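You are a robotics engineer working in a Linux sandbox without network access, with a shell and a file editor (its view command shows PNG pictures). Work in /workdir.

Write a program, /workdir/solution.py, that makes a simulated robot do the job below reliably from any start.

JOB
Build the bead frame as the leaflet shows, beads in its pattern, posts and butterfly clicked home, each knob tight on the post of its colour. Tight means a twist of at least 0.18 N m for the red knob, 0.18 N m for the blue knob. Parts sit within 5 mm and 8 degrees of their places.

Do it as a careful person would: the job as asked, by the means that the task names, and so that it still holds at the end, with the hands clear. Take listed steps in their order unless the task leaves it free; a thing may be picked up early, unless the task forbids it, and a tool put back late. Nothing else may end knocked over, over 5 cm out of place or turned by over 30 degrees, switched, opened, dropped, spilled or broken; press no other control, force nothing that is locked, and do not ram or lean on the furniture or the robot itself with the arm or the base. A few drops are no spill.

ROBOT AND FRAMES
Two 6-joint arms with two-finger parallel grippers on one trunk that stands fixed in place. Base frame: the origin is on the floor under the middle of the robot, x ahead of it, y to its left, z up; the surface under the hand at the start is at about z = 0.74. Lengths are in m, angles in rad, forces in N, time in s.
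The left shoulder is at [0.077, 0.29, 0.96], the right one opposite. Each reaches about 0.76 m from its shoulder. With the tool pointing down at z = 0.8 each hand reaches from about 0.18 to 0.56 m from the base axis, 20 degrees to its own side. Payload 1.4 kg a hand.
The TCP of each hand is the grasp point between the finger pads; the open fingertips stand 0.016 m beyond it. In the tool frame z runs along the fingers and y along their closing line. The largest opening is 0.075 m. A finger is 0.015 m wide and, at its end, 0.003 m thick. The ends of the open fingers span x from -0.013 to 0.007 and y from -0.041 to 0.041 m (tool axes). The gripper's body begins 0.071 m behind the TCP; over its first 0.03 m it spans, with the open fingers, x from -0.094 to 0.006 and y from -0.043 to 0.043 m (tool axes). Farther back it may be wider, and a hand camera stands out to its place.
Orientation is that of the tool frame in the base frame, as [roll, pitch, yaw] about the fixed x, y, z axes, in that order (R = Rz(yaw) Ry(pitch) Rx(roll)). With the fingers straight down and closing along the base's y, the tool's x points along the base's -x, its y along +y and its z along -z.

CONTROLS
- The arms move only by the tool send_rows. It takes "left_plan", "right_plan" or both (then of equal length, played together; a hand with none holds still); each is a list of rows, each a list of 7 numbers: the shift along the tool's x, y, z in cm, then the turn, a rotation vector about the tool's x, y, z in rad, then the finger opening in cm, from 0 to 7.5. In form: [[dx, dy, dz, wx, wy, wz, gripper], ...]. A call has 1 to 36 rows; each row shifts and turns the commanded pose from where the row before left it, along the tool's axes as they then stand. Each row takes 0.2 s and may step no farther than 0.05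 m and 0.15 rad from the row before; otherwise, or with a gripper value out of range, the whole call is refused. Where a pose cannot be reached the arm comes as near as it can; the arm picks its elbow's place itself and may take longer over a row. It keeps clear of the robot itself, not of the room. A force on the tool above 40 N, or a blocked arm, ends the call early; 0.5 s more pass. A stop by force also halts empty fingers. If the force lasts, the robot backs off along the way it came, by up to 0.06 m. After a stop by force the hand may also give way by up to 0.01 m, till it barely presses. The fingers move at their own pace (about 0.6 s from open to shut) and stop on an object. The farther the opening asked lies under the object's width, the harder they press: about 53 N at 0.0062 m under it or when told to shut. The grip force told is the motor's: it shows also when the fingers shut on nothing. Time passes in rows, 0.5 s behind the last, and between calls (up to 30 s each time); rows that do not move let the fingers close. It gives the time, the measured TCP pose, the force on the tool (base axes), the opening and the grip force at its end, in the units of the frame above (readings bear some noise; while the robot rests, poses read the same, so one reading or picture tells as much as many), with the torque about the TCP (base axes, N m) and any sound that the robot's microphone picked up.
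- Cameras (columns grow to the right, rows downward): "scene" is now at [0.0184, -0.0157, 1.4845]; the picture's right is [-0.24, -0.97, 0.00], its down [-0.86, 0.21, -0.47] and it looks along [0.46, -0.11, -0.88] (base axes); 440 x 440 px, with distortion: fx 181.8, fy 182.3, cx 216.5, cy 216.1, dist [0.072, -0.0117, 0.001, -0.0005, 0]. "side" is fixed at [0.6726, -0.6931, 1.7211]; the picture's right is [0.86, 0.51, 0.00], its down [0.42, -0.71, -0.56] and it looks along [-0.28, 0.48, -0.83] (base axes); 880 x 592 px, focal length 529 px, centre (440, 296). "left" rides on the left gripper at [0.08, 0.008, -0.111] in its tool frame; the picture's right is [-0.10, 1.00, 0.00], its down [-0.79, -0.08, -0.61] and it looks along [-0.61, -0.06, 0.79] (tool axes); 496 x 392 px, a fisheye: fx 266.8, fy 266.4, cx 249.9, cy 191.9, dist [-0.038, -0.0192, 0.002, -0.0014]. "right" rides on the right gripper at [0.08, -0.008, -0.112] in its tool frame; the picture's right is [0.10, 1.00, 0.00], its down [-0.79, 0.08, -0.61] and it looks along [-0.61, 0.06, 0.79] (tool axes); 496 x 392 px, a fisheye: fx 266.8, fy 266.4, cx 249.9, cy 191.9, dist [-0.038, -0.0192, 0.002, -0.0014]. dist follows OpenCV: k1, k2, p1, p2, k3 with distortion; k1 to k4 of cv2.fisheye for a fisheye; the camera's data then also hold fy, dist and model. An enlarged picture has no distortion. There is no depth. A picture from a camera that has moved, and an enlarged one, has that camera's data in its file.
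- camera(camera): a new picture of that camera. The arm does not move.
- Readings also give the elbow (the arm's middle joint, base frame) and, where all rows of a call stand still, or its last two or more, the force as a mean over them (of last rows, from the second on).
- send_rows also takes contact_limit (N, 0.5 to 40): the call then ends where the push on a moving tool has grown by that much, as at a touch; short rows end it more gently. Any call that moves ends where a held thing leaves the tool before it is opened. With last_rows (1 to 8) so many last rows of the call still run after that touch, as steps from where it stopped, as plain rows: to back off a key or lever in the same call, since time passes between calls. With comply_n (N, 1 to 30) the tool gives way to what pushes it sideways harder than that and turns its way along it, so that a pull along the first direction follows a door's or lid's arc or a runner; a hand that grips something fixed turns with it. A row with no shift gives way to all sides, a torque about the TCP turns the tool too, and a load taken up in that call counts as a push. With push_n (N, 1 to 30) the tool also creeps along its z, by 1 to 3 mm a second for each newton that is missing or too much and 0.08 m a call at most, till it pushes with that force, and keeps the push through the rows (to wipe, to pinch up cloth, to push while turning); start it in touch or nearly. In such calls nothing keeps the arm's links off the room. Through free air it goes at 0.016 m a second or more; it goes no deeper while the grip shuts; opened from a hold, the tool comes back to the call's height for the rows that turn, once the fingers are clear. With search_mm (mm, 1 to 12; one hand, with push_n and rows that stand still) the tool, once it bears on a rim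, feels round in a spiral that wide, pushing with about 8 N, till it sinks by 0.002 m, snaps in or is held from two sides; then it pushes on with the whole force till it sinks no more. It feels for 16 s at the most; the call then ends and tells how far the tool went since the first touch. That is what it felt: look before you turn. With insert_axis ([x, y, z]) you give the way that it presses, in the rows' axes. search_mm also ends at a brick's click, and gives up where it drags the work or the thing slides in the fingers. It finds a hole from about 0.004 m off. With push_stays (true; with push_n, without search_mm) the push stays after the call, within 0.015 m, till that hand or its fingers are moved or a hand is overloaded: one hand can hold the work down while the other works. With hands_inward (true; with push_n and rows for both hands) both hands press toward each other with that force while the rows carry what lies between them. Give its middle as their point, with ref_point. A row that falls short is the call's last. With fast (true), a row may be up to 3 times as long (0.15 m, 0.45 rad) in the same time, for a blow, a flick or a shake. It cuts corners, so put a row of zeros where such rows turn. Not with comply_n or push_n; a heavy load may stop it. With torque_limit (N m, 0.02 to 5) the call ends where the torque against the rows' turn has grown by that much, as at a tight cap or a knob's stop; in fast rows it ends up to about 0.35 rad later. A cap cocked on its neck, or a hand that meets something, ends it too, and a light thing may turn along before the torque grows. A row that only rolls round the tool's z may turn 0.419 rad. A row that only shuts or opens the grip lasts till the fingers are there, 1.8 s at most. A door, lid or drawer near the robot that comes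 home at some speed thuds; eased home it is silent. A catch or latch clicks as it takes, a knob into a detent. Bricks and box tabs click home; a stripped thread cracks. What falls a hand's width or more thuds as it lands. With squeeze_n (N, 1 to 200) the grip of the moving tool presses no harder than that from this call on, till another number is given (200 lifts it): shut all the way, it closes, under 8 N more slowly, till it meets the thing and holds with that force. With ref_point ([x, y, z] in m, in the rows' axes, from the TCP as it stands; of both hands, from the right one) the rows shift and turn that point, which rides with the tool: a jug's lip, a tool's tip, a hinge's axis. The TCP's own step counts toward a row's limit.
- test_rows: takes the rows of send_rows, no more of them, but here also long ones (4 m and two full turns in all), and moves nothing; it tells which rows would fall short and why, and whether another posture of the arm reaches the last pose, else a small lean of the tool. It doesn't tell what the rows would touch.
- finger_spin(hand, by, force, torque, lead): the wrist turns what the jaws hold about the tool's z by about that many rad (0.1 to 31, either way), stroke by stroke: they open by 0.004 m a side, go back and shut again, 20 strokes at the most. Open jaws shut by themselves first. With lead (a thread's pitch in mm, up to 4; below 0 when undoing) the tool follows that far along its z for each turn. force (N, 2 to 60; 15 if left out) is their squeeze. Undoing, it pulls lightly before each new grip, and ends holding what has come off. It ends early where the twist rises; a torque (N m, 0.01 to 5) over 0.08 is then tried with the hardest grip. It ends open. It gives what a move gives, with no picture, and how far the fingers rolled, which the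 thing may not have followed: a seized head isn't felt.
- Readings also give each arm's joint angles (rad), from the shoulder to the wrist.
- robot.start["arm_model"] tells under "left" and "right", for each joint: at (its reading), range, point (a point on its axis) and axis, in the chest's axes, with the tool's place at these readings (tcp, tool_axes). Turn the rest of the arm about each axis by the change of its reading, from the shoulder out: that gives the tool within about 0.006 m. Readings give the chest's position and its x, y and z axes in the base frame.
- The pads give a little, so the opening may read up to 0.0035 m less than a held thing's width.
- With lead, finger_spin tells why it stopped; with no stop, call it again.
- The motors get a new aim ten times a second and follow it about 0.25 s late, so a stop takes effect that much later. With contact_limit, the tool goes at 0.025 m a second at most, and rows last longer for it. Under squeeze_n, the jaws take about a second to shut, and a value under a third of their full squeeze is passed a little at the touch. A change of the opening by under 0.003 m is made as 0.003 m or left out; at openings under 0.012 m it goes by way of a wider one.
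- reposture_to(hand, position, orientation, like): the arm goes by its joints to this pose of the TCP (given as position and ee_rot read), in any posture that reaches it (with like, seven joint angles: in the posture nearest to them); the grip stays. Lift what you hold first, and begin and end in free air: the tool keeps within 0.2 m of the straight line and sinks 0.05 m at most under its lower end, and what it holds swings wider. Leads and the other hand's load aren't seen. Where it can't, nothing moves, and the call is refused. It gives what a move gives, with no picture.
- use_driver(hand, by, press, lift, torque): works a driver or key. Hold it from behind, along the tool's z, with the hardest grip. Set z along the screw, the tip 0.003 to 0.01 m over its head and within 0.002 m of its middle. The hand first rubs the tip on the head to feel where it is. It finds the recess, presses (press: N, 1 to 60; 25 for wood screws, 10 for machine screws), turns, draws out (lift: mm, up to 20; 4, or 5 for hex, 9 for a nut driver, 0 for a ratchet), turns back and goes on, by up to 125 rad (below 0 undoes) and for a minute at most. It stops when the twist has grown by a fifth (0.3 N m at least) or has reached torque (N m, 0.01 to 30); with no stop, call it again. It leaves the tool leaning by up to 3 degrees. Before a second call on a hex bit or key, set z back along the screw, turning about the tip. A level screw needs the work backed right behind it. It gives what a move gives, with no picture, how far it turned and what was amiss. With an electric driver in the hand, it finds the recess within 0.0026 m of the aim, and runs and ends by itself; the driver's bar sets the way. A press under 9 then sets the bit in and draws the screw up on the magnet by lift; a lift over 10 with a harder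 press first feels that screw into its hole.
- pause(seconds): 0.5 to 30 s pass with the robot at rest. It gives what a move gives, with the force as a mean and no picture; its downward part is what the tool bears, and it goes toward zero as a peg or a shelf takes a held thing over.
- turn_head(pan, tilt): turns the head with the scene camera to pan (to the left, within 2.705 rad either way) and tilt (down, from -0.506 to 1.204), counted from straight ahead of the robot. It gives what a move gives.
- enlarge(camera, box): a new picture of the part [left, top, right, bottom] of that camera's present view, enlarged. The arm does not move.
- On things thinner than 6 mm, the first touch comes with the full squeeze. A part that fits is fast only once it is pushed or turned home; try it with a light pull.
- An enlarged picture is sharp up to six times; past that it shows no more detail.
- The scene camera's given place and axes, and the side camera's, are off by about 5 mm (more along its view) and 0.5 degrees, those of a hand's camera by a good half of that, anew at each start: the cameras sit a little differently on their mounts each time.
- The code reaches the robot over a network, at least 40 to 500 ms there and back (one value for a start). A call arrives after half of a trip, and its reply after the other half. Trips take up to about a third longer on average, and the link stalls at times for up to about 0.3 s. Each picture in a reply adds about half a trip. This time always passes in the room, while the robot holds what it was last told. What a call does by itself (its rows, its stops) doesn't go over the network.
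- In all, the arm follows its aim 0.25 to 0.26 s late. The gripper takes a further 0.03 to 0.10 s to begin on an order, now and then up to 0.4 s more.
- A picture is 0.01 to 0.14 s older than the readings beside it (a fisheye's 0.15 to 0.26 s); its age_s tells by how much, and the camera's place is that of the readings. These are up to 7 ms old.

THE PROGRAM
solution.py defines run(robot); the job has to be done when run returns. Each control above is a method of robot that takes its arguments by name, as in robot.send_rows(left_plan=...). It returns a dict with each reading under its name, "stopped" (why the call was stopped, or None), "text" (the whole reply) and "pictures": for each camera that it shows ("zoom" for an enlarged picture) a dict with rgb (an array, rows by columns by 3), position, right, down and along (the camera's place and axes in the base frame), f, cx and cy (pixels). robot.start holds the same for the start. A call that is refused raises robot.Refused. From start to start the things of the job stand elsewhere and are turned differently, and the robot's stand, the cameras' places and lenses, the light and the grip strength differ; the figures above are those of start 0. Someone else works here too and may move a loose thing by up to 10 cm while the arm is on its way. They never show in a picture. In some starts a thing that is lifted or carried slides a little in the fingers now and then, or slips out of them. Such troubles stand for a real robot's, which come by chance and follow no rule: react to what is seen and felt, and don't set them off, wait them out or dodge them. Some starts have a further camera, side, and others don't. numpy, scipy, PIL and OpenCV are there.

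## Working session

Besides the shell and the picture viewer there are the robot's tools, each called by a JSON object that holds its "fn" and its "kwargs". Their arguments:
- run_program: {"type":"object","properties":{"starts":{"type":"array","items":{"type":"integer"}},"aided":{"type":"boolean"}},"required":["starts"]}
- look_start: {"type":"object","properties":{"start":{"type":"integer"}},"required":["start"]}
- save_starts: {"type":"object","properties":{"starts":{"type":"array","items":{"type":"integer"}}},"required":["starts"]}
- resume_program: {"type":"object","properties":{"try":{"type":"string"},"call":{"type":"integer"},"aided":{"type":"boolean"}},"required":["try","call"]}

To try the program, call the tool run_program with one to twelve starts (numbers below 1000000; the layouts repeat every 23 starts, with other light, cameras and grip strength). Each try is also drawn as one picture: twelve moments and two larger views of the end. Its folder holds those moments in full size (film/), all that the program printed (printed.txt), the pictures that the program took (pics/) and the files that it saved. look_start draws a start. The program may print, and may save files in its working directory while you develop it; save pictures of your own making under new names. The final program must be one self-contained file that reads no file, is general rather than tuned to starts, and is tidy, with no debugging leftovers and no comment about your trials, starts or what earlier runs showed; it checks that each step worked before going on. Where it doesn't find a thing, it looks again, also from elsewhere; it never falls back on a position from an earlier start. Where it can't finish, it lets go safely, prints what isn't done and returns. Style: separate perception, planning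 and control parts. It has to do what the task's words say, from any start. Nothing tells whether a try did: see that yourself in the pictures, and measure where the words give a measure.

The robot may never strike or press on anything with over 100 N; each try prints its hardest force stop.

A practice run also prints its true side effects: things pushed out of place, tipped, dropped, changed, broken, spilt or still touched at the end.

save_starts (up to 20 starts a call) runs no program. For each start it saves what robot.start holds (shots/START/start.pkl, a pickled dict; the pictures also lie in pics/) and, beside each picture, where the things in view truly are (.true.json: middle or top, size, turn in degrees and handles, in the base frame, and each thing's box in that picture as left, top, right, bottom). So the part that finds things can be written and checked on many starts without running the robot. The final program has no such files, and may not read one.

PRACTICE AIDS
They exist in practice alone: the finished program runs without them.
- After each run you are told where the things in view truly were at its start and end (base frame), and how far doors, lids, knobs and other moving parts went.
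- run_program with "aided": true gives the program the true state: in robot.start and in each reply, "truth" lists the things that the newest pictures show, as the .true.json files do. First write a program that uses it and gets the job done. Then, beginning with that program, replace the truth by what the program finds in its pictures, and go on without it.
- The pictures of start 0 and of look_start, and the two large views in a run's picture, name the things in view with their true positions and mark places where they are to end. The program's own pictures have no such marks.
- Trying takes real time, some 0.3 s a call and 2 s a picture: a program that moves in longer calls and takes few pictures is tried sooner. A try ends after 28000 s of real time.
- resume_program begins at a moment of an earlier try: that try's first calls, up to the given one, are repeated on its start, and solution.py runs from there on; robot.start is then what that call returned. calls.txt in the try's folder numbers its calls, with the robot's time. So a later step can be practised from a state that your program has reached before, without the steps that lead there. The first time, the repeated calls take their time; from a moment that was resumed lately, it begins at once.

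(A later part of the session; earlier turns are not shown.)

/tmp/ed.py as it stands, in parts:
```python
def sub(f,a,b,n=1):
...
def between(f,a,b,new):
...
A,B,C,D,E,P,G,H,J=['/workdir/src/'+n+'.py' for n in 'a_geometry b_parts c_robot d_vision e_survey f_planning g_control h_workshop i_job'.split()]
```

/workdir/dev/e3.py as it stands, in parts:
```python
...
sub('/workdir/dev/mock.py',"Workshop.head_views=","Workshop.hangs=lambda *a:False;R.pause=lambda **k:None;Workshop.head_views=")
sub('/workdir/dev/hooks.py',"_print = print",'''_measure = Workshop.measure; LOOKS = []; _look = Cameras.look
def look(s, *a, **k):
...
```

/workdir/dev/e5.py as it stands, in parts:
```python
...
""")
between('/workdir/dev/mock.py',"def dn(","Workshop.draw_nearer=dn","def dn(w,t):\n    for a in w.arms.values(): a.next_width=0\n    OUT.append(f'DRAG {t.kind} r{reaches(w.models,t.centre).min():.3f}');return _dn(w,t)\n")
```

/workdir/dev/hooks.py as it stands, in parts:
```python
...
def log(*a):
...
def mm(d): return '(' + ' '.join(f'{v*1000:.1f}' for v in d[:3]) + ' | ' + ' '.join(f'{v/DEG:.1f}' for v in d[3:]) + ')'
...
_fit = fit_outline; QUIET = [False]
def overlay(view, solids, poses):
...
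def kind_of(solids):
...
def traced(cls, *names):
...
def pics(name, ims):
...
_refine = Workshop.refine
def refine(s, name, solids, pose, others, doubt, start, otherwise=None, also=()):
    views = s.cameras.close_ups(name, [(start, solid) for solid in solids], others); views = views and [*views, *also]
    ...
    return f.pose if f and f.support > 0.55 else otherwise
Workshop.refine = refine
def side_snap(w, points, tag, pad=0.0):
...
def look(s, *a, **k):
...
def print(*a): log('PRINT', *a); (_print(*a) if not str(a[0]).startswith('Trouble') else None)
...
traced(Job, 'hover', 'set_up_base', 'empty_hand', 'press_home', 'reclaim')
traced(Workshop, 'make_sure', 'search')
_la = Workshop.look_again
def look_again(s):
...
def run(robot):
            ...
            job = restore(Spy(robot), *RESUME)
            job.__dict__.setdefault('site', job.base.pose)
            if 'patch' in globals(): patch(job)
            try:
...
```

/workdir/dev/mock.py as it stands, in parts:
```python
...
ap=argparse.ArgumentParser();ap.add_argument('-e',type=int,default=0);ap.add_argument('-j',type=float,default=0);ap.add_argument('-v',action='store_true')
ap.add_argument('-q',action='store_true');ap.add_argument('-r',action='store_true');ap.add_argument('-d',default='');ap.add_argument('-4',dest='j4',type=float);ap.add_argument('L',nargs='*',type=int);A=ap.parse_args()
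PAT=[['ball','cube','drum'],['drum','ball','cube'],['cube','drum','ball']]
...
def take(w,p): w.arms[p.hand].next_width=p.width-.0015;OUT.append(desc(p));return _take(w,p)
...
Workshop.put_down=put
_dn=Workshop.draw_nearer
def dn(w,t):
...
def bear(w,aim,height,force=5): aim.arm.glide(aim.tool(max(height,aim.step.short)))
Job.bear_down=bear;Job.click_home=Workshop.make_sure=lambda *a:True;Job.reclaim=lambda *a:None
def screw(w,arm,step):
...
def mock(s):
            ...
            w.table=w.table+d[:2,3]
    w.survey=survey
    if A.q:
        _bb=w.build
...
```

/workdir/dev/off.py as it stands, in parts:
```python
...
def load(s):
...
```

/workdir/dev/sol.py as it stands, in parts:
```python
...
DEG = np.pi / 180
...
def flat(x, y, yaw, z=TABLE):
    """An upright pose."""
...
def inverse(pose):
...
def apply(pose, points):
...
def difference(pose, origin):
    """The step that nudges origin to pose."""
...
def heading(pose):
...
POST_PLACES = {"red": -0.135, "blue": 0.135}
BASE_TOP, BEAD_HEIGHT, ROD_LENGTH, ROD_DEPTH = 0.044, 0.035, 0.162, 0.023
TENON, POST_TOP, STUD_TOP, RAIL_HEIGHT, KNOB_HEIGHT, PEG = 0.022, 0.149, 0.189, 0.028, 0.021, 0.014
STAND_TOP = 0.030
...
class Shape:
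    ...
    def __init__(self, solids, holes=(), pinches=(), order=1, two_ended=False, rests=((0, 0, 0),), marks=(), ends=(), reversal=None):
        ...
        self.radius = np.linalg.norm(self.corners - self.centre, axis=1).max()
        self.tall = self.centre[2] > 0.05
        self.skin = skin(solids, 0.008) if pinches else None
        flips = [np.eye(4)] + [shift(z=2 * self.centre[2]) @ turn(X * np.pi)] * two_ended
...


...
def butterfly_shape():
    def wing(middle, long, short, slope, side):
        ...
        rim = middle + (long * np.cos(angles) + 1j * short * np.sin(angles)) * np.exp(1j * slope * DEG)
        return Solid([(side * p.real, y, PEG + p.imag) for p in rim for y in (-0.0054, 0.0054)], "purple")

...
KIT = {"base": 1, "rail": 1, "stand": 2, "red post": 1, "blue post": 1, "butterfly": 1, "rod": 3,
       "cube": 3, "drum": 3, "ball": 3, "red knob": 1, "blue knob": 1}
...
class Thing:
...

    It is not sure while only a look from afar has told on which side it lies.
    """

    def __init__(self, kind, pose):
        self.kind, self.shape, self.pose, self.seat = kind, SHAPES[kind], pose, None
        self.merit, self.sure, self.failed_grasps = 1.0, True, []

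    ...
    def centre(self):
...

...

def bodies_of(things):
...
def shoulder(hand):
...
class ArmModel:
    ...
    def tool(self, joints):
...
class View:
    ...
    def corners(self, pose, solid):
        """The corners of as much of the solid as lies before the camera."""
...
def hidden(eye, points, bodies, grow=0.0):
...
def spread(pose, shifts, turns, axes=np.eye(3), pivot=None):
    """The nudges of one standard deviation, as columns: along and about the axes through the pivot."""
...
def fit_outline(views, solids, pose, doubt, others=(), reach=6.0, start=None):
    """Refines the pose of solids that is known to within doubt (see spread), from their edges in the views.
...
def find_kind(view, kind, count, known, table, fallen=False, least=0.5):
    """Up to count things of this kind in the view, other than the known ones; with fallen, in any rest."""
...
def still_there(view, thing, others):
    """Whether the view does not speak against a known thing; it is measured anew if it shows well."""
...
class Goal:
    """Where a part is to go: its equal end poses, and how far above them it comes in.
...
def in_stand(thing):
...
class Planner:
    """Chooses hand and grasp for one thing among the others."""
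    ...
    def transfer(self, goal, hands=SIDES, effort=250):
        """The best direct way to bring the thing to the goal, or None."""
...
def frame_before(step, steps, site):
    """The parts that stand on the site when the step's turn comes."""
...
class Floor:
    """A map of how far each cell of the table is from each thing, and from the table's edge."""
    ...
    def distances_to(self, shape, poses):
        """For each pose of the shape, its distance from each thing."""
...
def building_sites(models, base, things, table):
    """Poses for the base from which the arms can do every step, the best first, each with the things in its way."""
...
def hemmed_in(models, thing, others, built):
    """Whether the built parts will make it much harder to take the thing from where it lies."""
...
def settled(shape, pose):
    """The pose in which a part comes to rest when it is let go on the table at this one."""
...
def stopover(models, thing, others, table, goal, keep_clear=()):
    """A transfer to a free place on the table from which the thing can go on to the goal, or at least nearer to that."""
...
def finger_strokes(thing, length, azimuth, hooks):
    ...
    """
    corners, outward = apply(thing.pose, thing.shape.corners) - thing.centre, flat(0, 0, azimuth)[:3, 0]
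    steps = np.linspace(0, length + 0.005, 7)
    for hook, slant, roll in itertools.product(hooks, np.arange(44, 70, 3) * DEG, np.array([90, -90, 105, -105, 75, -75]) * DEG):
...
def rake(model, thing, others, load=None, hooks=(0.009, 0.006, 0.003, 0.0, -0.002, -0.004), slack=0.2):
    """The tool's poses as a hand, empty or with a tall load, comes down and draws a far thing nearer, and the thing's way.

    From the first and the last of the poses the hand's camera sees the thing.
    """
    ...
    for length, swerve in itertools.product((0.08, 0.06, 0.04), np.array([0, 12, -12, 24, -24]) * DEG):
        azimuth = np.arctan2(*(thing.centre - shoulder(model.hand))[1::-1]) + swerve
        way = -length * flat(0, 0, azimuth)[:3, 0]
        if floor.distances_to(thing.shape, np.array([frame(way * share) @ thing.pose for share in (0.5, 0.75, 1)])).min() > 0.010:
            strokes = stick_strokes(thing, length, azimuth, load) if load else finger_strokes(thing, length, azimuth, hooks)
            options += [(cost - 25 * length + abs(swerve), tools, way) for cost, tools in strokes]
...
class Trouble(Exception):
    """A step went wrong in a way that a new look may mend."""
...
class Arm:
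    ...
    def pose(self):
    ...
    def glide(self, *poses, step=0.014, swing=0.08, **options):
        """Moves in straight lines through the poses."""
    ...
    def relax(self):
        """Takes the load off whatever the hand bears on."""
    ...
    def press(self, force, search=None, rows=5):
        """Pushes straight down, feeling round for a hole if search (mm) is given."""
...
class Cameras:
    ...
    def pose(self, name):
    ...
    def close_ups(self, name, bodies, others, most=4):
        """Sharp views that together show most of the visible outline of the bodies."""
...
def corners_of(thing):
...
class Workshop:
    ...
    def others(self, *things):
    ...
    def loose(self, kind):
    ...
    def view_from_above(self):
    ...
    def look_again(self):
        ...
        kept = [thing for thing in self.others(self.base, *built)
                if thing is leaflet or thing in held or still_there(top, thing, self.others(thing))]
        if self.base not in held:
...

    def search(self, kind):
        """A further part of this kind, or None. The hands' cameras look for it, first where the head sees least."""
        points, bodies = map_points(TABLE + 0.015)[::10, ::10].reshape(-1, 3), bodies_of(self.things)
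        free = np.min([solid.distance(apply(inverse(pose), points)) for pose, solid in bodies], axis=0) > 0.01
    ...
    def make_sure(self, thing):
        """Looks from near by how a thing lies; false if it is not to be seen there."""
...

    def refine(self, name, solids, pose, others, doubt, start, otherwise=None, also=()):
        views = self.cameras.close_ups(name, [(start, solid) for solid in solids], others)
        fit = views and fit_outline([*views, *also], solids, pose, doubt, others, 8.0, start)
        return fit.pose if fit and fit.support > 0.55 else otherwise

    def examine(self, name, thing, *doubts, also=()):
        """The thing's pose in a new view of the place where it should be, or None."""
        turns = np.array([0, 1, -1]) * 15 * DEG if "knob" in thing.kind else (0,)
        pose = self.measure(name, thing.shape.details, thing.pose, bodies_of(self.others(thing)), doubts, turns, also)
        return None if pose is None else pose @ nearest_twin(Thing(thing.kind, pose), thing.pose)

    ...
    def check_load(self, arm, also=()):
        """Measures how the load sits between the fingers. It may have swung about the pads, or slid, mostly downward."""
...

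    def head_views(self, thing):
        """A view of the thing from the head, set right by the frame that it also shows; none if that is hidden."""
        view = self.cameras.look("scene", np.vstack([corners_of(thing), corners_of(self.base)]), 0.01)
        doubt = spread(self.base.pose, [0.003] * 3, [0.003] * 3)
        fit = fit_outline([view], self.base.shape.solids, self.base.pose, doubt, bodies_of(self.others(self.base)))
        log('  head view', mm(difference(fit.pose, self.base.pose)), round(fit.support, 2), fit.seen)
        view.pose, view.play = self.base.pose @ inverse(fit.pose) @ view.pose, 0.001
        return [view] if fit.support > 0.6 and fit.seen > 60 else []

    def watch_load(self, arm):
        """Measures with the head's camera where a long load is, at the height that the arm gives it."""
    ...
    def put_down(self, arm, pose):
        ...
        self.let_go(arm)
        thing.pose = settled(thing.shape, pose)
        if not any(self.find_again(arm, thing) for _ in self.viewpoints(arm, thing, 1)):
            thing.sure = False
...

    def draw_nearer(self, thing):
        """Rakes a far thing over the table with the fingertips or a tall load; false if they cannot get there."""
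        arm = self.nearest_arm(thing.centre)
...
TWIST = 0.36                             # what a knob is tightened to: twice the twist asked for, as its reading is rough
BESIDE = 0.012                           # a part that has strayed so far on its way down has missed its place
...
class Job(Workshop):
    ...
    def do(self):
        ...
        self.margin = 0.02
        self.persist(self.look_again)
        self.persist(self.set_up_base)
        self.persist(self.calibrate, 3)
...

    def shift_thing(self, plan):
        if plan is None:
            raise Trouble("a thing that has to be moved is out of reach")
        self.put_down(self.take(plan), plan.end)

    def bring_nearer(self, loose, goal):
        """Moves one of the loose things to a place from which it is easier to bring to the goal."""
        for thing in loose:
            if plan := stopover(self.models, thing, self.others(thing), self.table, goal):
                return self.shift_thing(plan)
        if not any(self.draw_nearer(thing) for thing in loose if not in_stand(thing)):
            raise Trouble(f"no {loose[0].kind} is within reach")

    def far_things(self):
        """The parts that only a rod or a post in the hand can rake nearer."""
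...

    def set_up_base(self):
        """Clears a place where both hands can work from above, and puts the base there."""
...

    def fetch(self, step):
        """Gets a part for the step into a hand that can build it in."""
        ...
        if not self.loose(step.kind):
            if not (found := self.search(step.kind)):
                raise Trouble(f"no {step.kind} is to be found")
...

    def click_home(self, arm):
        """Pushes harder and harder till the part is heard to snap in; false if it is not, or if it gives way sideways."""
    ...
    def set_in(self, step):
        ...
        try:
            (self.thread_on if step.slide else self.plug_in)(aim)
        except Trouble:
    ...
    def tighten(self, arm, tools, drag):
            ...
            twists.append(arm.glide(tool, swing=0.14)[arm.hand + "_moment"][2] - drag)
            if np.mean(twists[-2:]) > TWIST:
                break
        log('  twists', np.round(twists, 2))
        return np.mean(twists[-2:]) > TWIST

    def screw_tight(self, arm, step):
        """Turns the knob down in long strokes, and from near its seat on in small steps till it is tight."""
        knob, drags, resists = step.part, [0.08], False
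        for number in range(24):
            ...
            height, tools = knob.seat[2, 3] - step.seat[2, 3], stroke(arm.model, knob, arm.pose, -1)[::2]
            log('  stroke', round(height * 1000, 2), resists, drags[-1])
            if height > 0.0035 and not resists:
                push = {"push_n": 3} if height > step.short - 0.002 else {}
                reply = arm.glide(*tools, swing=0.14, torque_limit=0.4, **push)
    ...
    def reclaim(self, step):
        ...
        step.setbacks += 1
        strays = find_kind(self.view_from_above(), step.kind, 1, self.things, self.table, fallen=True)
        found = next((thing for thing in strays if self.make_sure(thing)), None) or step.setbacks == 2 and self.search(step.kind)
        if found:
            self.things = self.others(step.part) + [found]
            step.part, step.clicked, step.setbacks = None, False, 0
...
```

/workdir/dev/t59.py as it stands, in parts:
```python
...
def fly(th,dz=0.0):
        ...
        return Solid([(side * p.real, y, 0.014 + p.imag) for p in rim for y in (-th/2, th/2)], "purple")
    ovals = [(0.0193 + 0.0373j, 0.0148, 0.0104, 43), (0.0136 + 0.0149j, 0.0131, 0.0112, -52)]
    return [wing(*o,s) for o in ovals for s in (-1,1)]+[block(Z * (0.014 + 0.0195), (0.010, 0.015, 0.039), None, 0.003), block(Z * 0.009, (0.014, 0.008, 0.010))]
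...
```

```bash
cd /workdir && awk '/BUILD 15/{c=1} /BUILD 17/{c=0} c' runs/047_start161/log.txt | grep -v "refine" | cut -c1-170 | head -120
```

```text
[852 927s] BUILD 15 red knob
[852 927s] empty_hand
[852 927s]   plan right red knob [ 0.351 -0.303  0.75 ] slant 0 cost 1.9 to [ 0.4  -0.04  0.74]
[852 927s] take right
[856 935s]   fit red knob 1 (1.0 -4.3 0.6 | -0.0 0.0 -1.1) sup 0.99 mer 0.98 n 169
[858 937s]   fit red knob 1 (1.4 -0.9 -0.2 | 0.0 0.0 -0.8) sup 0.99 mer 0.99 n 174
[862 940s]   gripping (-1.1 -0.7 0.4 | 0.0 -0.3 -0.0)
[864 942s] put_down right 
[867 947s]   fit red knob 1 (0.6 0.3 0.7 | -0.5 0.0 -0.2) sup 0.99 mer 0.98 n 118
[870 950s]   putting (0.7 0.2 0.9 | 0.1 -0.1 0.1)
[877 956s]   fit red knob 1 (1.1 -1.6 0.0 | -0.0 0.0 -0.3) sup 0.99 mer 0.99 n 180
[877 956s]   plan left red knob [ 0.401 -0.042  0.751] slant 0 cost 3.0 to [0.292 0.138 0.942]
[877 956s] take left
[882 968s]   fit red knob 1 (-1.6 0.7 0.4 | 0.0 0.0 0.0) sup 0.99 mer 0.99 n 153
[885 970s]   fit red knob 1 (1.0 0.3 0.7 | 0.0 0.0 0.2) sup 0.98 mer 0.96 n 152
[889 974s]   gripping (-0.9 1.1 -0.5 | 0.2 -0.1 -0.0)
[891 976s] hover left red knob
[894 984s]   fit red knob 1 (0.1 0.7 0.6 | 0.2 -0.1 0.1) sup 0.98 mer 0.97 n 105
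[895 984s]   fit base 1 (0.4 0.6 0.9 | 0.1 0.1 -0.0) sup 0.92 mer 0.90 n 240
[902 987s]   miss (-1.0 -0.2 26.6 | -0.0 0.3 0.2)
[906 988s]   miss (-1.1 -0.6 24.5 | -0.1 0.1 0.0)
[910 990s]   miss (-1.0 -0.7 20.5 | -0.1 0.1 -0.1)
[917 991s]   miss (-1.2 1.5 21.2 | 0.0 0.1 -0.2)
[919 994s]   bear (0.7 -0.4 8.4 | 0.0 0.0 0.0)
[920 996s]   bear (0.8 -0.0 8.4 | 0.0 0.0 0.0)
[920 996s]   stroke 7.5 False 0.08
[925 1006s]   fit red knob 1 (-2.3 -1.2 2.1 | -0.0 -0.1 -12.4) sup 0.99 mer 0.99 n 146
[927 1008s]   stroke 9.72 False 0.08
[932 1029s]   fit red knob 1 (-0.2 -0.6 -0.1 | -0.0 -0.0 -12.5) sup 0.99 mer 0.98 n 148
[934 1031s]   stroke 9.73 False 0.08
[939 1047s]   fit red knob 1 (-1.2 -0.8 -1.0 | -0.0 -0.1 -12.7) sup 1.00 mer 1.00 n 145
[941 1050s]   stroke 8.84 False 0.12
[946 1066s]   fit red knob 1 (-0.0 1.4 -0.7 | -0.1 -0.0 -12.4) sup 0.99 mer 0.99 n 143
[948 1068s]   stroke 8.22 False 0.09
[953 1084s]   fit red knob 1 (-0.8 -0.5 -0.7 | -0.1 -0.1 -9.0) sup 0.99 mer 0.99 n 135
[955 1086s]   stroke 7.64 False 0.1
[960 1101s]   fit red knob 1 (-0.9 0.8 -1.6 | -0.1 -0.1 -8.2) sup 0.99 mer 0.98 n 136
[962 1104s]   stroke 6.18 False 0.06
[963 1111s]   call send_rows left {'torque_limit': 0.4, 'push_n': 3} F [-0.4, 1.7, -2.2] w 0.0315 stopped in row 28 (left hand): the torque grew by the amount asked; the 
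[967 1118s]   fit red knob 1 (-0.8 -0.6 -0.4 | -0.1 -0.1 -10.5) sup 0.99 mer 0.99 n 132
[969 1121s]   stroke 5.93 True -0.02
[1002 1147s]   twists [ 0.    0.02  0.04  0.   -0.01 -0.03 -0.01  0.    0.06  0.    0.   -0.02  0.04  0.   -0.01 -0.02  0.   -0.01  0.02  0.01  0.04  0.04  0.02 -0.02  0.
 -0.03]
[1006 1155s]   fit red knob 1 (-1.6 0.0 -0.4 | -0.1 -0.0 -11.9) sup 0.98 mer 0.96 n 140
[1008 1158s]   stroke 5.69 False -0.02
[1014 1174s]   fit red knob 1 (-0.4 0.4 -1.6 | -0.1 -0.1 -12.1) sup 0.99 mer 0.99 n 135
[1016 1176s]   stroke 4.2 False 0.09
[1021 1192s]   fit red knob 1 (-2.6 -0.3 -0.7 | -0.1 -0.1 -8.2) sup 1.00 mer 1.00 n 129
[1023 1194s]   stroke 3.61 False 0.09
[1028 1210s]   fit red knob 1 (-2.2 -2.2 -0.9 | -0.0 -0.1 -2.2) sup 0.99 mer 0.98 n 128
[1030 1212s]   stroke 2.87 True 0.33
[1032 1214s]   twists [0.   0.64 0.36]
[1036 1216s]   fit base 1 (-11.2 -4.8 -0.3 | -0.8 -0.3 -0.5) sup 0.12 mer 0.14 n 233
[1039 1219s]   fit base 1 (-7.8 5.8 -1.2 | 0.2 -0.4 -1.3) sup 0.09 mer 0.10 n 281
[1042 1224s]   fit base 1 (-0.7 -2.0 -0.8 | -0.2 0.3 -2.0) sup 0.12 mer 0.13 n 280
[1045 1228s]   fit base 1 (-0.1 0.1 -2.4 | 0.1 -0.3 -1.2) sup 0.12 mer 0.12 n 292
[1045 1228s] PRINT Trouble: the red knob is not in its place.
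[1045 1228s] recover
[1046 1230s] look_again
[1055 1235s]   fit base 1 (-0.8 0.8 -0.1 | -0.0 -0.0 -2.1) sup 0.10 mer 0.11 n 543
[1055 1235s]   fit base 1 (-43.3 8.4 -0.2 | 0.0 -0.0 -1.5) sup 0.15 mer 0.14 n 486
[1055 1235s]   fit base 1 (-43.4 8.3 0.0 | 0.0 -0.0 1.3) sup 0.12 mer 0.11 n 475
[1055 1235s]   fit base 1 (-44.4 8.1 0.6 | -0.0 -0.0 -8.6) sup 0.73 mer 0.73 n 486
[1055 1235s]   fit base 1 (4.1 10.8 0.1 | 0.0 0.0 -0.6) sup 0.07 mer 0.07 n 553
[1055 1235s]   fit base 1 (-44.4 8.1 0.6 | -0.0 -0.0 3.4) sup 0.73 mer 0.73 n 486
[1055 1235s]   fit base 1 (11.5 14.7 -0.1 | 0.0 -0.0 -4.9) sup 0.07 mer 0.06 n 559
[1055 1235s]   fit base 1 (-56.9 16.1 -0.1 | -0.0 -0.0 2.5) sup 0.13 mer 0.13 n 445
[1055 1235s]   fit base 1 (13.7 -9.3 0.0 | 0.0 0.0 -0.2) sup 0.09 mer 0.09 n 689
[1055 1235s]   fit base 1 (13.5 -9.2 0.1 | 0.0 0.0 -0.2) sup 0.09 mer 0.09 n 691
[1055 1235s]   fit base 1 (6.8 -5.2 0.1 | 0.0 -0.0 -0.1) sup 0.09 mer 0.09 n 736
[1055 1235s]   fit base 1 (-5.0 -6.0 -0.3 | -0.0 -0.2 0.1) sup 0.09 mer 0.10 n 724
[1055 1235s]   fit base 1 (-47.3 26.2 0.5 | -0.0 -0.0 0.7) sup 0.45 mer 0.44 n 484
[1055 1235s]   fit base 1 (-47.3 26.2 0.6 | -0.0 -0.0 0.7) sup 0.72 mer 0.72 n 486
[1055 1235s]   fit base 1 (-84.4 -66.3 -0.0 | 0.0 -0.0 0.7) sup 0.17 mer 0.15 n 482
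[1055 1235s]   fit base 1 (-79.5 -52.8 -0.0 | 0.0 0.0 0.7) sup 0.18 mer 0.16 n 496
[1055 1235s]   gone [] new [] missing [] base [0.2347 0.0082] -110.3
[1055 1235s] BUILD 15 red knob
[1055 1235s] reclaim red knob
[1067 1254s]   fit red knob 1 (0.3 -1.9 0.8 | -0.0 -0.0 7.9) sup 0.99 mer 0.98 n 133
[1073 1258s]   fit red knob 1 (-0.1 -0.7 0.7 | -0.0 -0.0 7.9) sup 0.99 mer 0.98 n 143
[1075 1260s]   stroke 1.5 False 0.08
[1077 1262s]   twists [0.   0.36 0.82]
[1081 1264s]   fit base 1 (-3.8 1.1 -0.6 | 0.1 0.1 -3.8) sup 0.95 mer 0.90 n 232
[1082 1264s]   fit red knob 1 (-0.5 -1.1 1.1 | -0.0 -0.0 3.9) sup 0.98 mer 0.96 n 131
[1082 1264s] RESULT red knob (-0.5 -1.1 1.1 | 0.0 0.0 0.0)
[1082 1264s] CHECKPOINT built 16
[1082 1264s] BUILD 16 blue knob
[1082 1264s] empty_hand
[1082 1264s]   plan right blue knob [ 0.361 -0.46   0.75 ] slant 0 cost 2.3 to [ 0.176 -0.117  0.938]
[1082 1264s] take right
[1086 1273s]   fit blue knob 1 (-5.3 9.0 0.5 | -0.1 0.0 -0.1) sup 0.99 mer 0.99 n 160
[1088 1274s]   fit blue knob 1 (-0.6 1.1 0.2 | -0.0 0.0 -0.4) sup 0.99 mer 0.99 n 156
[1092 1277s]   gripping (0.0 0.3 0.3 | -0.2 -0.4 -0.1)
[1094 1280s] hover right blue knob
[1096 1284s]   fit blue knob 1 (0.6 0.0 1.0 | 0.0 -0.1 -0.0) sup 0.96 mer 0.95 n 111
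[1097 1284s]   fit base 1 (-0.9 1.7 1.5 | -0.0 0.4 0.0) sup 0.63 mer 0.63 n 196
[1103 1287s]   miss (-0.7 -0.1 25.4 | -0.3 0.2 0.1)
[1107 1288s]   miss (0.0 0.8 22.5 | -0.1 -0.0 0.1)
[1108 1291s]   bear (0.4 0.7 9.2 | 0.0 0.0 0.0)
[1109 1293s]   bear (0.4 0.2 5.0 | 0.0 0.0 0.0)
[1110 1294s]   bear (0.1 0.1 5.0 | 0.0 0.0 0.0)
[1110 1294s]   stroke 7.5 False 0.08
[1115 1307s]   fit blue knob 1 (-1.4 0.2 -0.9 | -0.1 -0.0 -19.4) sup 1.00 mer 1.00 n 139
[1117 1309s]   stroke 7.0 False 0.1
[1122 1326s]   fit blue knob 1 (0.9 0.3 -0.9 | -0.1 -0.1 -20.8) sup 0.99 mer 0.96 n 146
[1124 1328s]   stroke 6.54 False 0.07
[1129 1345s]   fit blue knob 1 (-0.6 -0.0 -1.1 | 0.0 -0.1 12.6) sup 1.00 mer 1.00 n 135
[1131 1347s]   stroke 5.89 False 0.11
[1136 1363s]   fit blue knob 1 (0.7 -1.1 -1.5 | -0.1 -0.0 10.2) sup 0.99 mer 0.98 n 138
[1138 1366s]   stroke 4.76 False 0.11
[1143 1382s]   fit blue knob 1 (0.7 0.0 -1.2 | -0.0 -0.0 3.7) sup 1.00 mer 1.00 n 129
[1145 1385s]   stroke 3.98 False 0.03
[1146 1394s]   call send_rows right {'torque_limit': 0.4} F [-3.4, -1.6, -1.7] w 0.0315 stopped in row 30 (right hand): the torque grew by the amount asked; the commanded
[1149 1401s]   fit blue knob 1 (-1.0 0.4 -1.0 | -0.1 -0.0 -1.7) sup 1.00 mer 1.00 n 134
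[1151 1404s]   stroke 3.35 True -0.09
[1184 1430s]   twists [ 0.    0.    0.    0.02  0.01  0.04  0.02 -0.01 -0.01  0.03  0.02  0.01  0.    0.02  0.    0.01  0.01  0.    0.02 -0.02 -0.03 -0.02 -0.02  0.01  0.
 -0.03]
[1188 1438s]   fit blue knob 1 (0.1 -0.1 -0.9 | -0.1 -0.0 -3.0) sup 1.00 mer 1.00 n 136
[1190 1440s]   stroke 2.85 False -0.09
[1223 1466s]   twists [ 0.    0.01 -0.01 -0.01  0.02  0.04 -0.02  0.03  0.03  0.03  0.    0.03 -0.03  0.02  0.   -0.03  0.01 -0.01 -0.01  0.01 -0.02  0.01 -0.02 -0.04  0.
```

```bash
cd /workdir/dev && cat ed.py && cat > e65.py <<'EOF'
from ed import *
# butterfly
sub(B,"0.022, 0.149, 0.189, 0.028, 0.021, 0.014","0.022, 0.149, 0.189, 0.028, 0.021, 0.010")
sub(B,"for y in (-0.0054, 0.0054)]","for y in (-0.0057, 0.0057)]")
sub(B,"[(0.0193 + 0.0373j, 0.0148, 0.0104, 43), (0.0136 + 0.0149j, 0.0131, 0.0112, -52)]","[(0.0193 + 0.0368j, 0.0148, 0.0104, 43), (0.0136 + 0.0144j, 0.0131, 0.0112, -52)]")
between(H,"    def head_views(self, thing):","    def watch_load",'''    def head_views(self, thing):
        """A view of the thing from the head, set right by the top bar of the frame that it also shows; none if that is hidden."""
        bar = next((rail for rail in self.things if rail.kind == "rail" and rail.seat is not None), self.base)
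        view = self.cameras.look("scene", np.vstack([corners_of(thing), corners_of(bar)]), 0.01)
        fit = fit_outline([view], bar.shape.details, bar.pose, spread(bar.pose, [0.003] * 3, [0.003] * 3), bodies_of(self.others(bar)))
        log('  head view', mm(difference(fit.pose, bar.pose)), round(fit.support, 2), fit.seen)
        view.pose, view.play = bar.pose @ inverse(fit.pose) @ view.pose, 0.001 if thing.shape.tall else 0.0003
        return [view] if fit.support > 0.6 and fit.seen > 60 else []

''')
# refine from two starts
between(H,"    def refine(self, name","    def examine",'''    def refine(self, name, solids, pose, others, doubt, start, otherwise=None, also=()):
        """Fits solids to close-ups, beginning at start and, if that does not do, at the pose that the doubt is about."""
        views, fits = self.cameras.close_ups(name, [(start, solid) for solid in solids], others), []
        for begin in (start, pose):
            if views and not any(fit.merit > 0.85 for fit in fits):
                fits.append(fit_outline([*views, *also], solids, pose, doubt, others, 8.0, begin))
        best = max(fits, key=lambda fit: fit.merit, default=None)
        return best.pose if best and best.support > 0.55 else otherwise

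''')
# rail
sub(J,"    def click_home(self, arm):",'''    def lay_on(self, aim):
        """Sets the rail over both studs. Where it rests on one, more pushing would tip it and wedge it on the other."""
        arm, step = aim.arm, aim.step
        for _ in range(4):
            self.align(aim)
            for force in (5, 5, 5, 7, 9):
                arm.press(force, rows=int(np.clip(aim.height / 0.002, 4, 16)))
                if aim.height > 0.012:
                    self.check_load(arm)
                tip = POST_PLACES["blue"] * abs(arm.load.thing.pose[2, 0])
                log('  lay', mm(np.r_[aim.miss, 0, 0, 0]), round(tip * 1000, 1))
                if not 0.0025 < aim.height < step.depth - 0.005 or tip > 0.004:
                    break
            if aim.height < 0.005 and aim.wide < BESIDE:
                return
            arm.relax()
            arm.glide(aim.tool(aim.height + tip), step=0.004, swing=0.02)
            self.try_again(aim)
        raise Trouble("the rail does not go over the studs")

    def click_home(self, arm):''')
sub(J,"(self.thread_on if step.slide else self.plug_in)(aim)",'(self.thread_on if step.slide else self.lay_on if step.kind == "rail" else self.plug_in)(aim)')
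# knob
sub(J,"            if np.mean(twists[-2:]) > TWIST:\n                break\n        log('  twists', np.round(twists, 2))\n        return np.mean(twists[-2:]) > TWIST",
"            if np.mean(twists[-2:]) > TWIST or twists[-1] > 1.5 * TWIST:\n                log('  twists', np.round(twists[-6:], 2))\n                return True\n        return False")
sub(J,"knob, drags, resists = step.part, [0.08], False","knob, drags, resists, highest = step.part, [0.08], False, step.short")
sub(J,"            log('  stroke', round(height * 1000, 2), resists, drags[-1])\n            if height > 0.0035 and not resists:\n                push = {\"push_n\": 3} if height > step.short - 0.002 else {}",
"            highest = max(highest, height)\n            log('  stroke', round(height * 1000, 2), resists, drags[-1])\n            if highest - height < step.short - 0.0035 and not resists:\n                push = {\"push_n\": 3} if highest - height < 0.002 else {}")
# rakes
sub(P,'''    corners, outward = apply(thing.pose, thing.shape.corners) - thing.centre, flat(0, 0, azimuth)[:3, 0]
''','''    corners = apply(thing.pose, thing.shape.solids[0].corners if thing.shape.bar else thing.shape.corners) - thing.centre
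    outward = flat(0, 0, azimuth)[:3, 0]
''')
sub(B,"        self.tall = self.centre[2] > 0.05\n","        self.tall, self.bar = self.centre[2] > 0.05, self.corners[:, 0].max() > 0.15\n")
sub(P,'''comes down and draws a far thing nearer, and the thing's way.

    From the first''','''comes down and rakes a thing, and the thing's way.

    A far thing is drawn nearer; a long bar that lies against the robot is pushed away from it.
    From the first''')
sub(P,'''        azimuth = np.arctan2(*(thing.centre - shoulder(model.hand))[1::-1]) + swerve
''','''        azimuth = np.arctan2(*(thing.centre - shoulder(model.hand))[1::-1]) + swerve
        if thing.shape.bar and thing.centre[0] < 0.3:
            azimuth = heading(thing.pose) + np.pi / 2 * np.sign(thing.pose[1, 0])
''')
sub(H,'''    def draw_nearer(self, thing):
        """Rakes a far thing over the table''','''    def rake_into_reach(self, thing):
        """Rakes a thing over the table''')
import re
for f in (J,'/workdir/dev/hooks.py','/workdir/dev/mock.py'):
    s=open(f).read();open(f,'w').write(s.replace('draw_nearer','rake_into_reach'))
# set-up
between(J,"    def shift_thing(self, plan):","    def far_things",'''    def shift_thing(self, plan):
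        """Carries out a transfer on the table; false if there is none."""
        if plan:
            self.put_down(self.take(plan), plan.end)
        return bool(plan)

    def bring_nearer(self, loose, goal):
        """Moves one of the loose things to a place from which it is easier to bring to the goal."""
        if not any(self.shift_thing(stopover(self.models, thing, self.others(thing), self.table, goal)) for thing in loose):
            if not any(self.rake_into_reach(thing) for thing in loose if not in_stand(thing)):
                raise Trouble(f"no {loose[0].kind} is within reach")

''')
between(J,"    def set_up_base(self):","    def fetch",'''    def make_way(self, thing, on_site):
        """Moves a part that lies on the building site, or that the frame would hem in; true if it has done so."""
        step = next((step for step in self.steps[::-1] if step.kind == thing.kind), None)
        if step is None or in_stand(thing):
            return False
        built = frame_before(step, self.steps, self.site)
        if not on_site and not hemmed_in(self.models, thing, self.others(thing, self.base), built):
            return False
        return self.shift_thing(stopover(self.models, thing, self.others(thing), self.table, step.goal(self.site), built))

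    def set_up_base(self):
        """Clears a place where both hands can work from above, and puts the base there."""
        self.empty_hand()
        stuck = set()
        for _ in range(8):
            self.clear_up_doubts()
            sites = [site for site in building_sites(self.models, self.base, self.things, self.table) if stuck.isdisjoint(site[1])]
            if not sites:
                break
            self.site, in_way = sites[0]
            goal = Goal([self.site], 0.02)
            if [thing for thing in self.others(self.base) if self.make_way(thing, thing in in_way)]:
                self.look_again()
            elif in_way:
                stuck.update(in_way)
            elif self.shift_thing(Planner(self.models, self.base, self.others(self.base)).transfer(goal)):
                return
            else:
                self.bring_nearer([self.base], goal)
        raise Trouble("there is no room to build in")

''')
# stock
sub(J,"        self.persist(self.look_again)\n","        self.persist(self.take_stock)\n")
sub(H,'''    def search(self, kind):
        """A further part of this kind, or None. The hands' cameras look for it, first where the head sees least."""
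''','''    def take_stock(self):
        """Looks at the table anew, and searches for the parts that the head does not make out."""
        self.look_again()
        for kind, count in KIT.items():
            while len(self.loose(kind)) < count and (found := self.spot(kind, 0.2) or self.search(kind)):
                found.faint = True
                self.things.append(found)

    def spot(self, kind, least):
        """A further part of this kind that the head makes out with so much merit and a hand's camera confirms, or None."""
        hints = find_kind(self.view_from_above(), kind, 2, self.things, self.table, True, least)
        return next((thing for thing in hints if self.make_sure(thing)), None)

    def search(self, kind):
        """A further part of this kind, or None. The hands' cameras look for it, first where the head sees least."""
''')
sub(H,"if thing is leaflet or thing in held or still_there(top, thing, self.others(thing))]","if thing is leaflet or thing in held or thing.faint or still_there(top, thing, self.others(thing))]")
sub(B,"    It is not sure while only a look from afar has told on which side it lies.\n","    It is not sure while only a look from afar has told on which side it lies, and faint where the head cannot make it out.\n")
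sub(B,"self.merit, self.sure, self.failed_grasps = 1.0, True, []","self.merit, self.sure, self.faint, self.failed_grasps = 1.0, True, False, []")
sub(H,"        thing.pose = settled(thing.shape, pose)\n","        thing.pose, thing.faint = settled(thing.shape, pose), False\n")
sub(J,'''        strays = find_kind(self.view_from_above(), step.kind, 1, self.things, self.table, fallen=True)
        found = next((thing for thing in strays if self.make_sure(thing)), None) or step.setbacks == 2 and self.search(step.kind)
        if found:
''','''        if found := self.spot(step.kind, 0.5) or step.setbacks == 2 and self.search(step.kind):
''')
sub(J,"            if not (found := self.search(step.kind)):","            if not (found := self.spot(step.kind, 0.2) or self.search(step.kind)):")
EOF
PYTHONPATH=.:$PYTHONPATH python3 e65.py && cd .. && ./build.sh -n
```

```text
def sub(f,a,b,n=1):
    s=open(f).read(); assert s.count(a)>=1,(f,a); open(f,'w').write(s.replace(a,b,n))
def between(f,a,b,new):
    s=open(f).read(); i=s.index(a); j=s.index(b,i) if b else len(s); open(f,'w').write(s[:i]+new+s[j:])
A,B,C,D,E,P,G,H,J=['/workdir/src/'+n+'.py' for n in 'a_geometry b_parts c_robot d_vision e_survey f_planning g_control h_workshop i_job'.split()]
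```

```bash
cd /workdir/dev && cat > e66.py <<'EOF'
from ed import *
sub(H,"thing in held or thing.faint or still_there(top, thing, self.others(thing))]","thing in held or thing.faint and thing.sure or still_there(top, thing, self.others(thing))]")
HK='/workdir/dev/hooks.py'
between(HK,"def refine(s, name","Workshop.refine = refine",'''def refine(s, name, solids, *a, **k):
    global fit_outline
    def logged(views, solids, pose, doubt, others, reach, start):
        f = _fit(views, solids, pose, doubt, others, reach, start); kind = kind_of(solids)
        log('  refine', kind, len(views), mm(difference(f.pose, start)), f'sup {f.support:.2f} mer {f.merit:.2f} n {f.seen:.0f} z {f.pose[2,3]:.4f}')
        pics(f'r{CALLS[0]:04d}_{kind.replace(" ", "")}.jpg', [overlay(v, solids, [(f.pose, (0, 255, 255))]) for v in views])
        return f
    fit_outline = logged
    try: return _refine(s, name, solids, *a, **k)
    finally: fit_outline = _fit
''')
sub(HK,"traced(Workshop, 'make_sure', 'search')","traced(Workshop, 'make_sure', 'search', 'spot')")
sub(HK,"            job.__dict__.setdefault('site', job.base.pose)\n","            for t in job.things: t.__dict__.setdefault('faint', False)\n")
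sub('/workdir/dev/mock.py',"Job.bear_down=bear;","Job.bear_down=bear;Job.lay_on=Job.plug_in;")
sub('/workdir/dev/mock.py',"    w.survey=survey\n","""        if A.n:
            k,x,y,yaw=A.n.split(',');t=w.loose(k)[0];t.pose=flat(float(x),float(y),float(yaw)*DEG)
            for o in w.others(t):
                if Floor([o],w.table).distances_to(t.shape,t.pose[None]).min()<.005: print('overlaps',o.kind)
    w.survey=survey
""")
sub('/workdir/dev/mock.py',"ap.add_argument('-q'","ap.add_argument('-n',default='');ap.add_argument('-q'")
EOF
PYTHONPATH=.:$PYTHONPATH python3 e66.py && cd .. && ./build.sh -n && cd dev && cat scenes.py | head -30; cat errs.py; PYTHONPATH=.:$PYTHONPATH timeout 500 python3 mock.py -r -v -n base,0.231,-0.373,93.1 8
```

```text
from off import *
NAMES={'frame base':'base','wooden rod':'rod','ball bead':'ball','cube bead':'cube','drum bead':'drum','top rail':'rail','red post':'red post','red knob':'red knob'}
def scene(s):
    """things of layout s from the truth, plus leaflet/table/blue knob from the survey"""
    found,table,pat=pickle.load(open(f'/tmp/scene{s}.pkl','rb'))
    T=[Thing(k,p) for k,p in found if k in('leaflet','blue knob')]
    for t in truth(s):
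        T.append(Thing(NAMES[t['name']],flat(*t['centre'][:2],t['yaw']*DEG,t['foot_top_z'][0])))
    rods=[t for t in T if t.kind=='rod']
    if len(rods)==3:
        c=np.mean([r.pose[:3,3] for r in rods],0);d=rods[0].pose[:3,3]-rods[1].pose[:3,3]
        T.append(Thing('stand',flat(c[0],c[1],np.arctan2(d[1],d[0]))))
    for p in [t for t in T if t.kind=='red post']:
        S=flat(*p.pose[:2,3],heading(p.pose))@shift(0.08)
        T+=[Thing('stand',S),Thing('blue post',S@shift(-0.018,0,0.008)),Thing('butterfly',S@shift(0.06,0,STAND_TOP-PEG))]
    for k,n in KIT.items():
        if sum(t.kind==k for t in T)<n:
            T=[t for t in T if t.kind!=k]+[Thing(kk,p) for kk,p in found if kk==k]
    return T,table
from ck import *
E={}
for d in sorted(glob.glob('/workdir/runs/0[3-9]*_start*')):
    run=os.path.basename(d)
    F=sorted(glob.glob(d+'/ck*.pkl'))
    if run>'035' and F:
        try: w=ck(F[0])
        except Exception as e: print(run,e);continue
        if len(w.models['left'].errors)==20: E[int(run.split('start')[1])]={h:m.errors for h,m in w.models.items()};print(run,*[(m.errors[:6]/DEG).round(1).tolist()+(m.shift*1000).round().tolist() for m in w.models.values()])
pickle.dump(E,open('/tmp/errs.pkl','wb'))
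DRAG base r0.196 base:R0 ~(0.33,-0.34,0) rod:R0 rod:R10 rod:R15 ball:R5 cube:R5 drum:R5 drum:R10 ball:R5 cube:R5 cube:R45 drum:R55 ball:R15 post:R30 post:R40 rail:R10 knob:R15 ~(0.28,-0.04,0) knob:R0 knob:R0 butt:R50 ~(0.30,-0.58,0) butt:R10
8 OK [4, -2] site(0.33,-0.34,90) moves 3 ['DRAG base r0.196'] 44s
```

```bash
cd /workdir/dev && export PYTHONPATH=.:$PYTHONPATH && python3 errs.py >/dev/null 2>&1; (timeout 500 python3 mock.py -r -v -n rail,0.215,-0.33,80 8; timeout 300 python3 mock.py -r 1 ) > /tmp/ma.txt 2>&1 & (timeout 500 python3 mock.py -r 10 9 11) > /tmp/mb.txt 2>&1; wait; cat /tmp/ma.txt /tmp/mb.txt
```

```text
overlaps base
base:R10 ~(0.35,-0.34,0) rod:R0 (blind rod find_again) rod:R10 rod:R15 ball:R5 cube:R5 drum:R5 drum:R10 ball:R5 cube:R5 cube:R40 drum:R55 ball:R15 post:R30 post:R40 DRAG rail r0.159 !no rail is within reach. DRAG rail r0.159 !no rail is within reach. DRAG rail r0.159 !no rail is within reach. DRAG rail r0.159 !no rail is within reach. DRAG rail r0.159 !no rail is within reach. DRAG rail r0.159 !no rail is within reach.
8 FAILED at rail [6, 1] site(0.35,-0.34,75) moves 1 ['(blind rod find_again)', 'DRAG rail r0.159 x6', '!no rail is within reach. x6'] 47s
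1 OK [11, 10] site(0.34,0.02,90) moves 5 ['DRAG drum r0.699', '(blind base sight)'] 38s
10 OK [5, 27] site(0.29,-0.33,-90) moves 5 ['(blind red post find_again)'] 46s
9 OK [-8, 8] site(0.34,0.01,-90) moves 6 ['DRAG cube r0.729'] 43s
11 OK [-12, -2] site(0.34,0.02,-90) moves 7 ['DRAG drum r0.700', 'DRAG red knob r0.724'] 41s
```

```bash
cd /workdir && ./build.sh dev/hooks.py && rm -rf /tmp/src_048 && cp -r src /tmp/src_048
```

```text
(no output)
```

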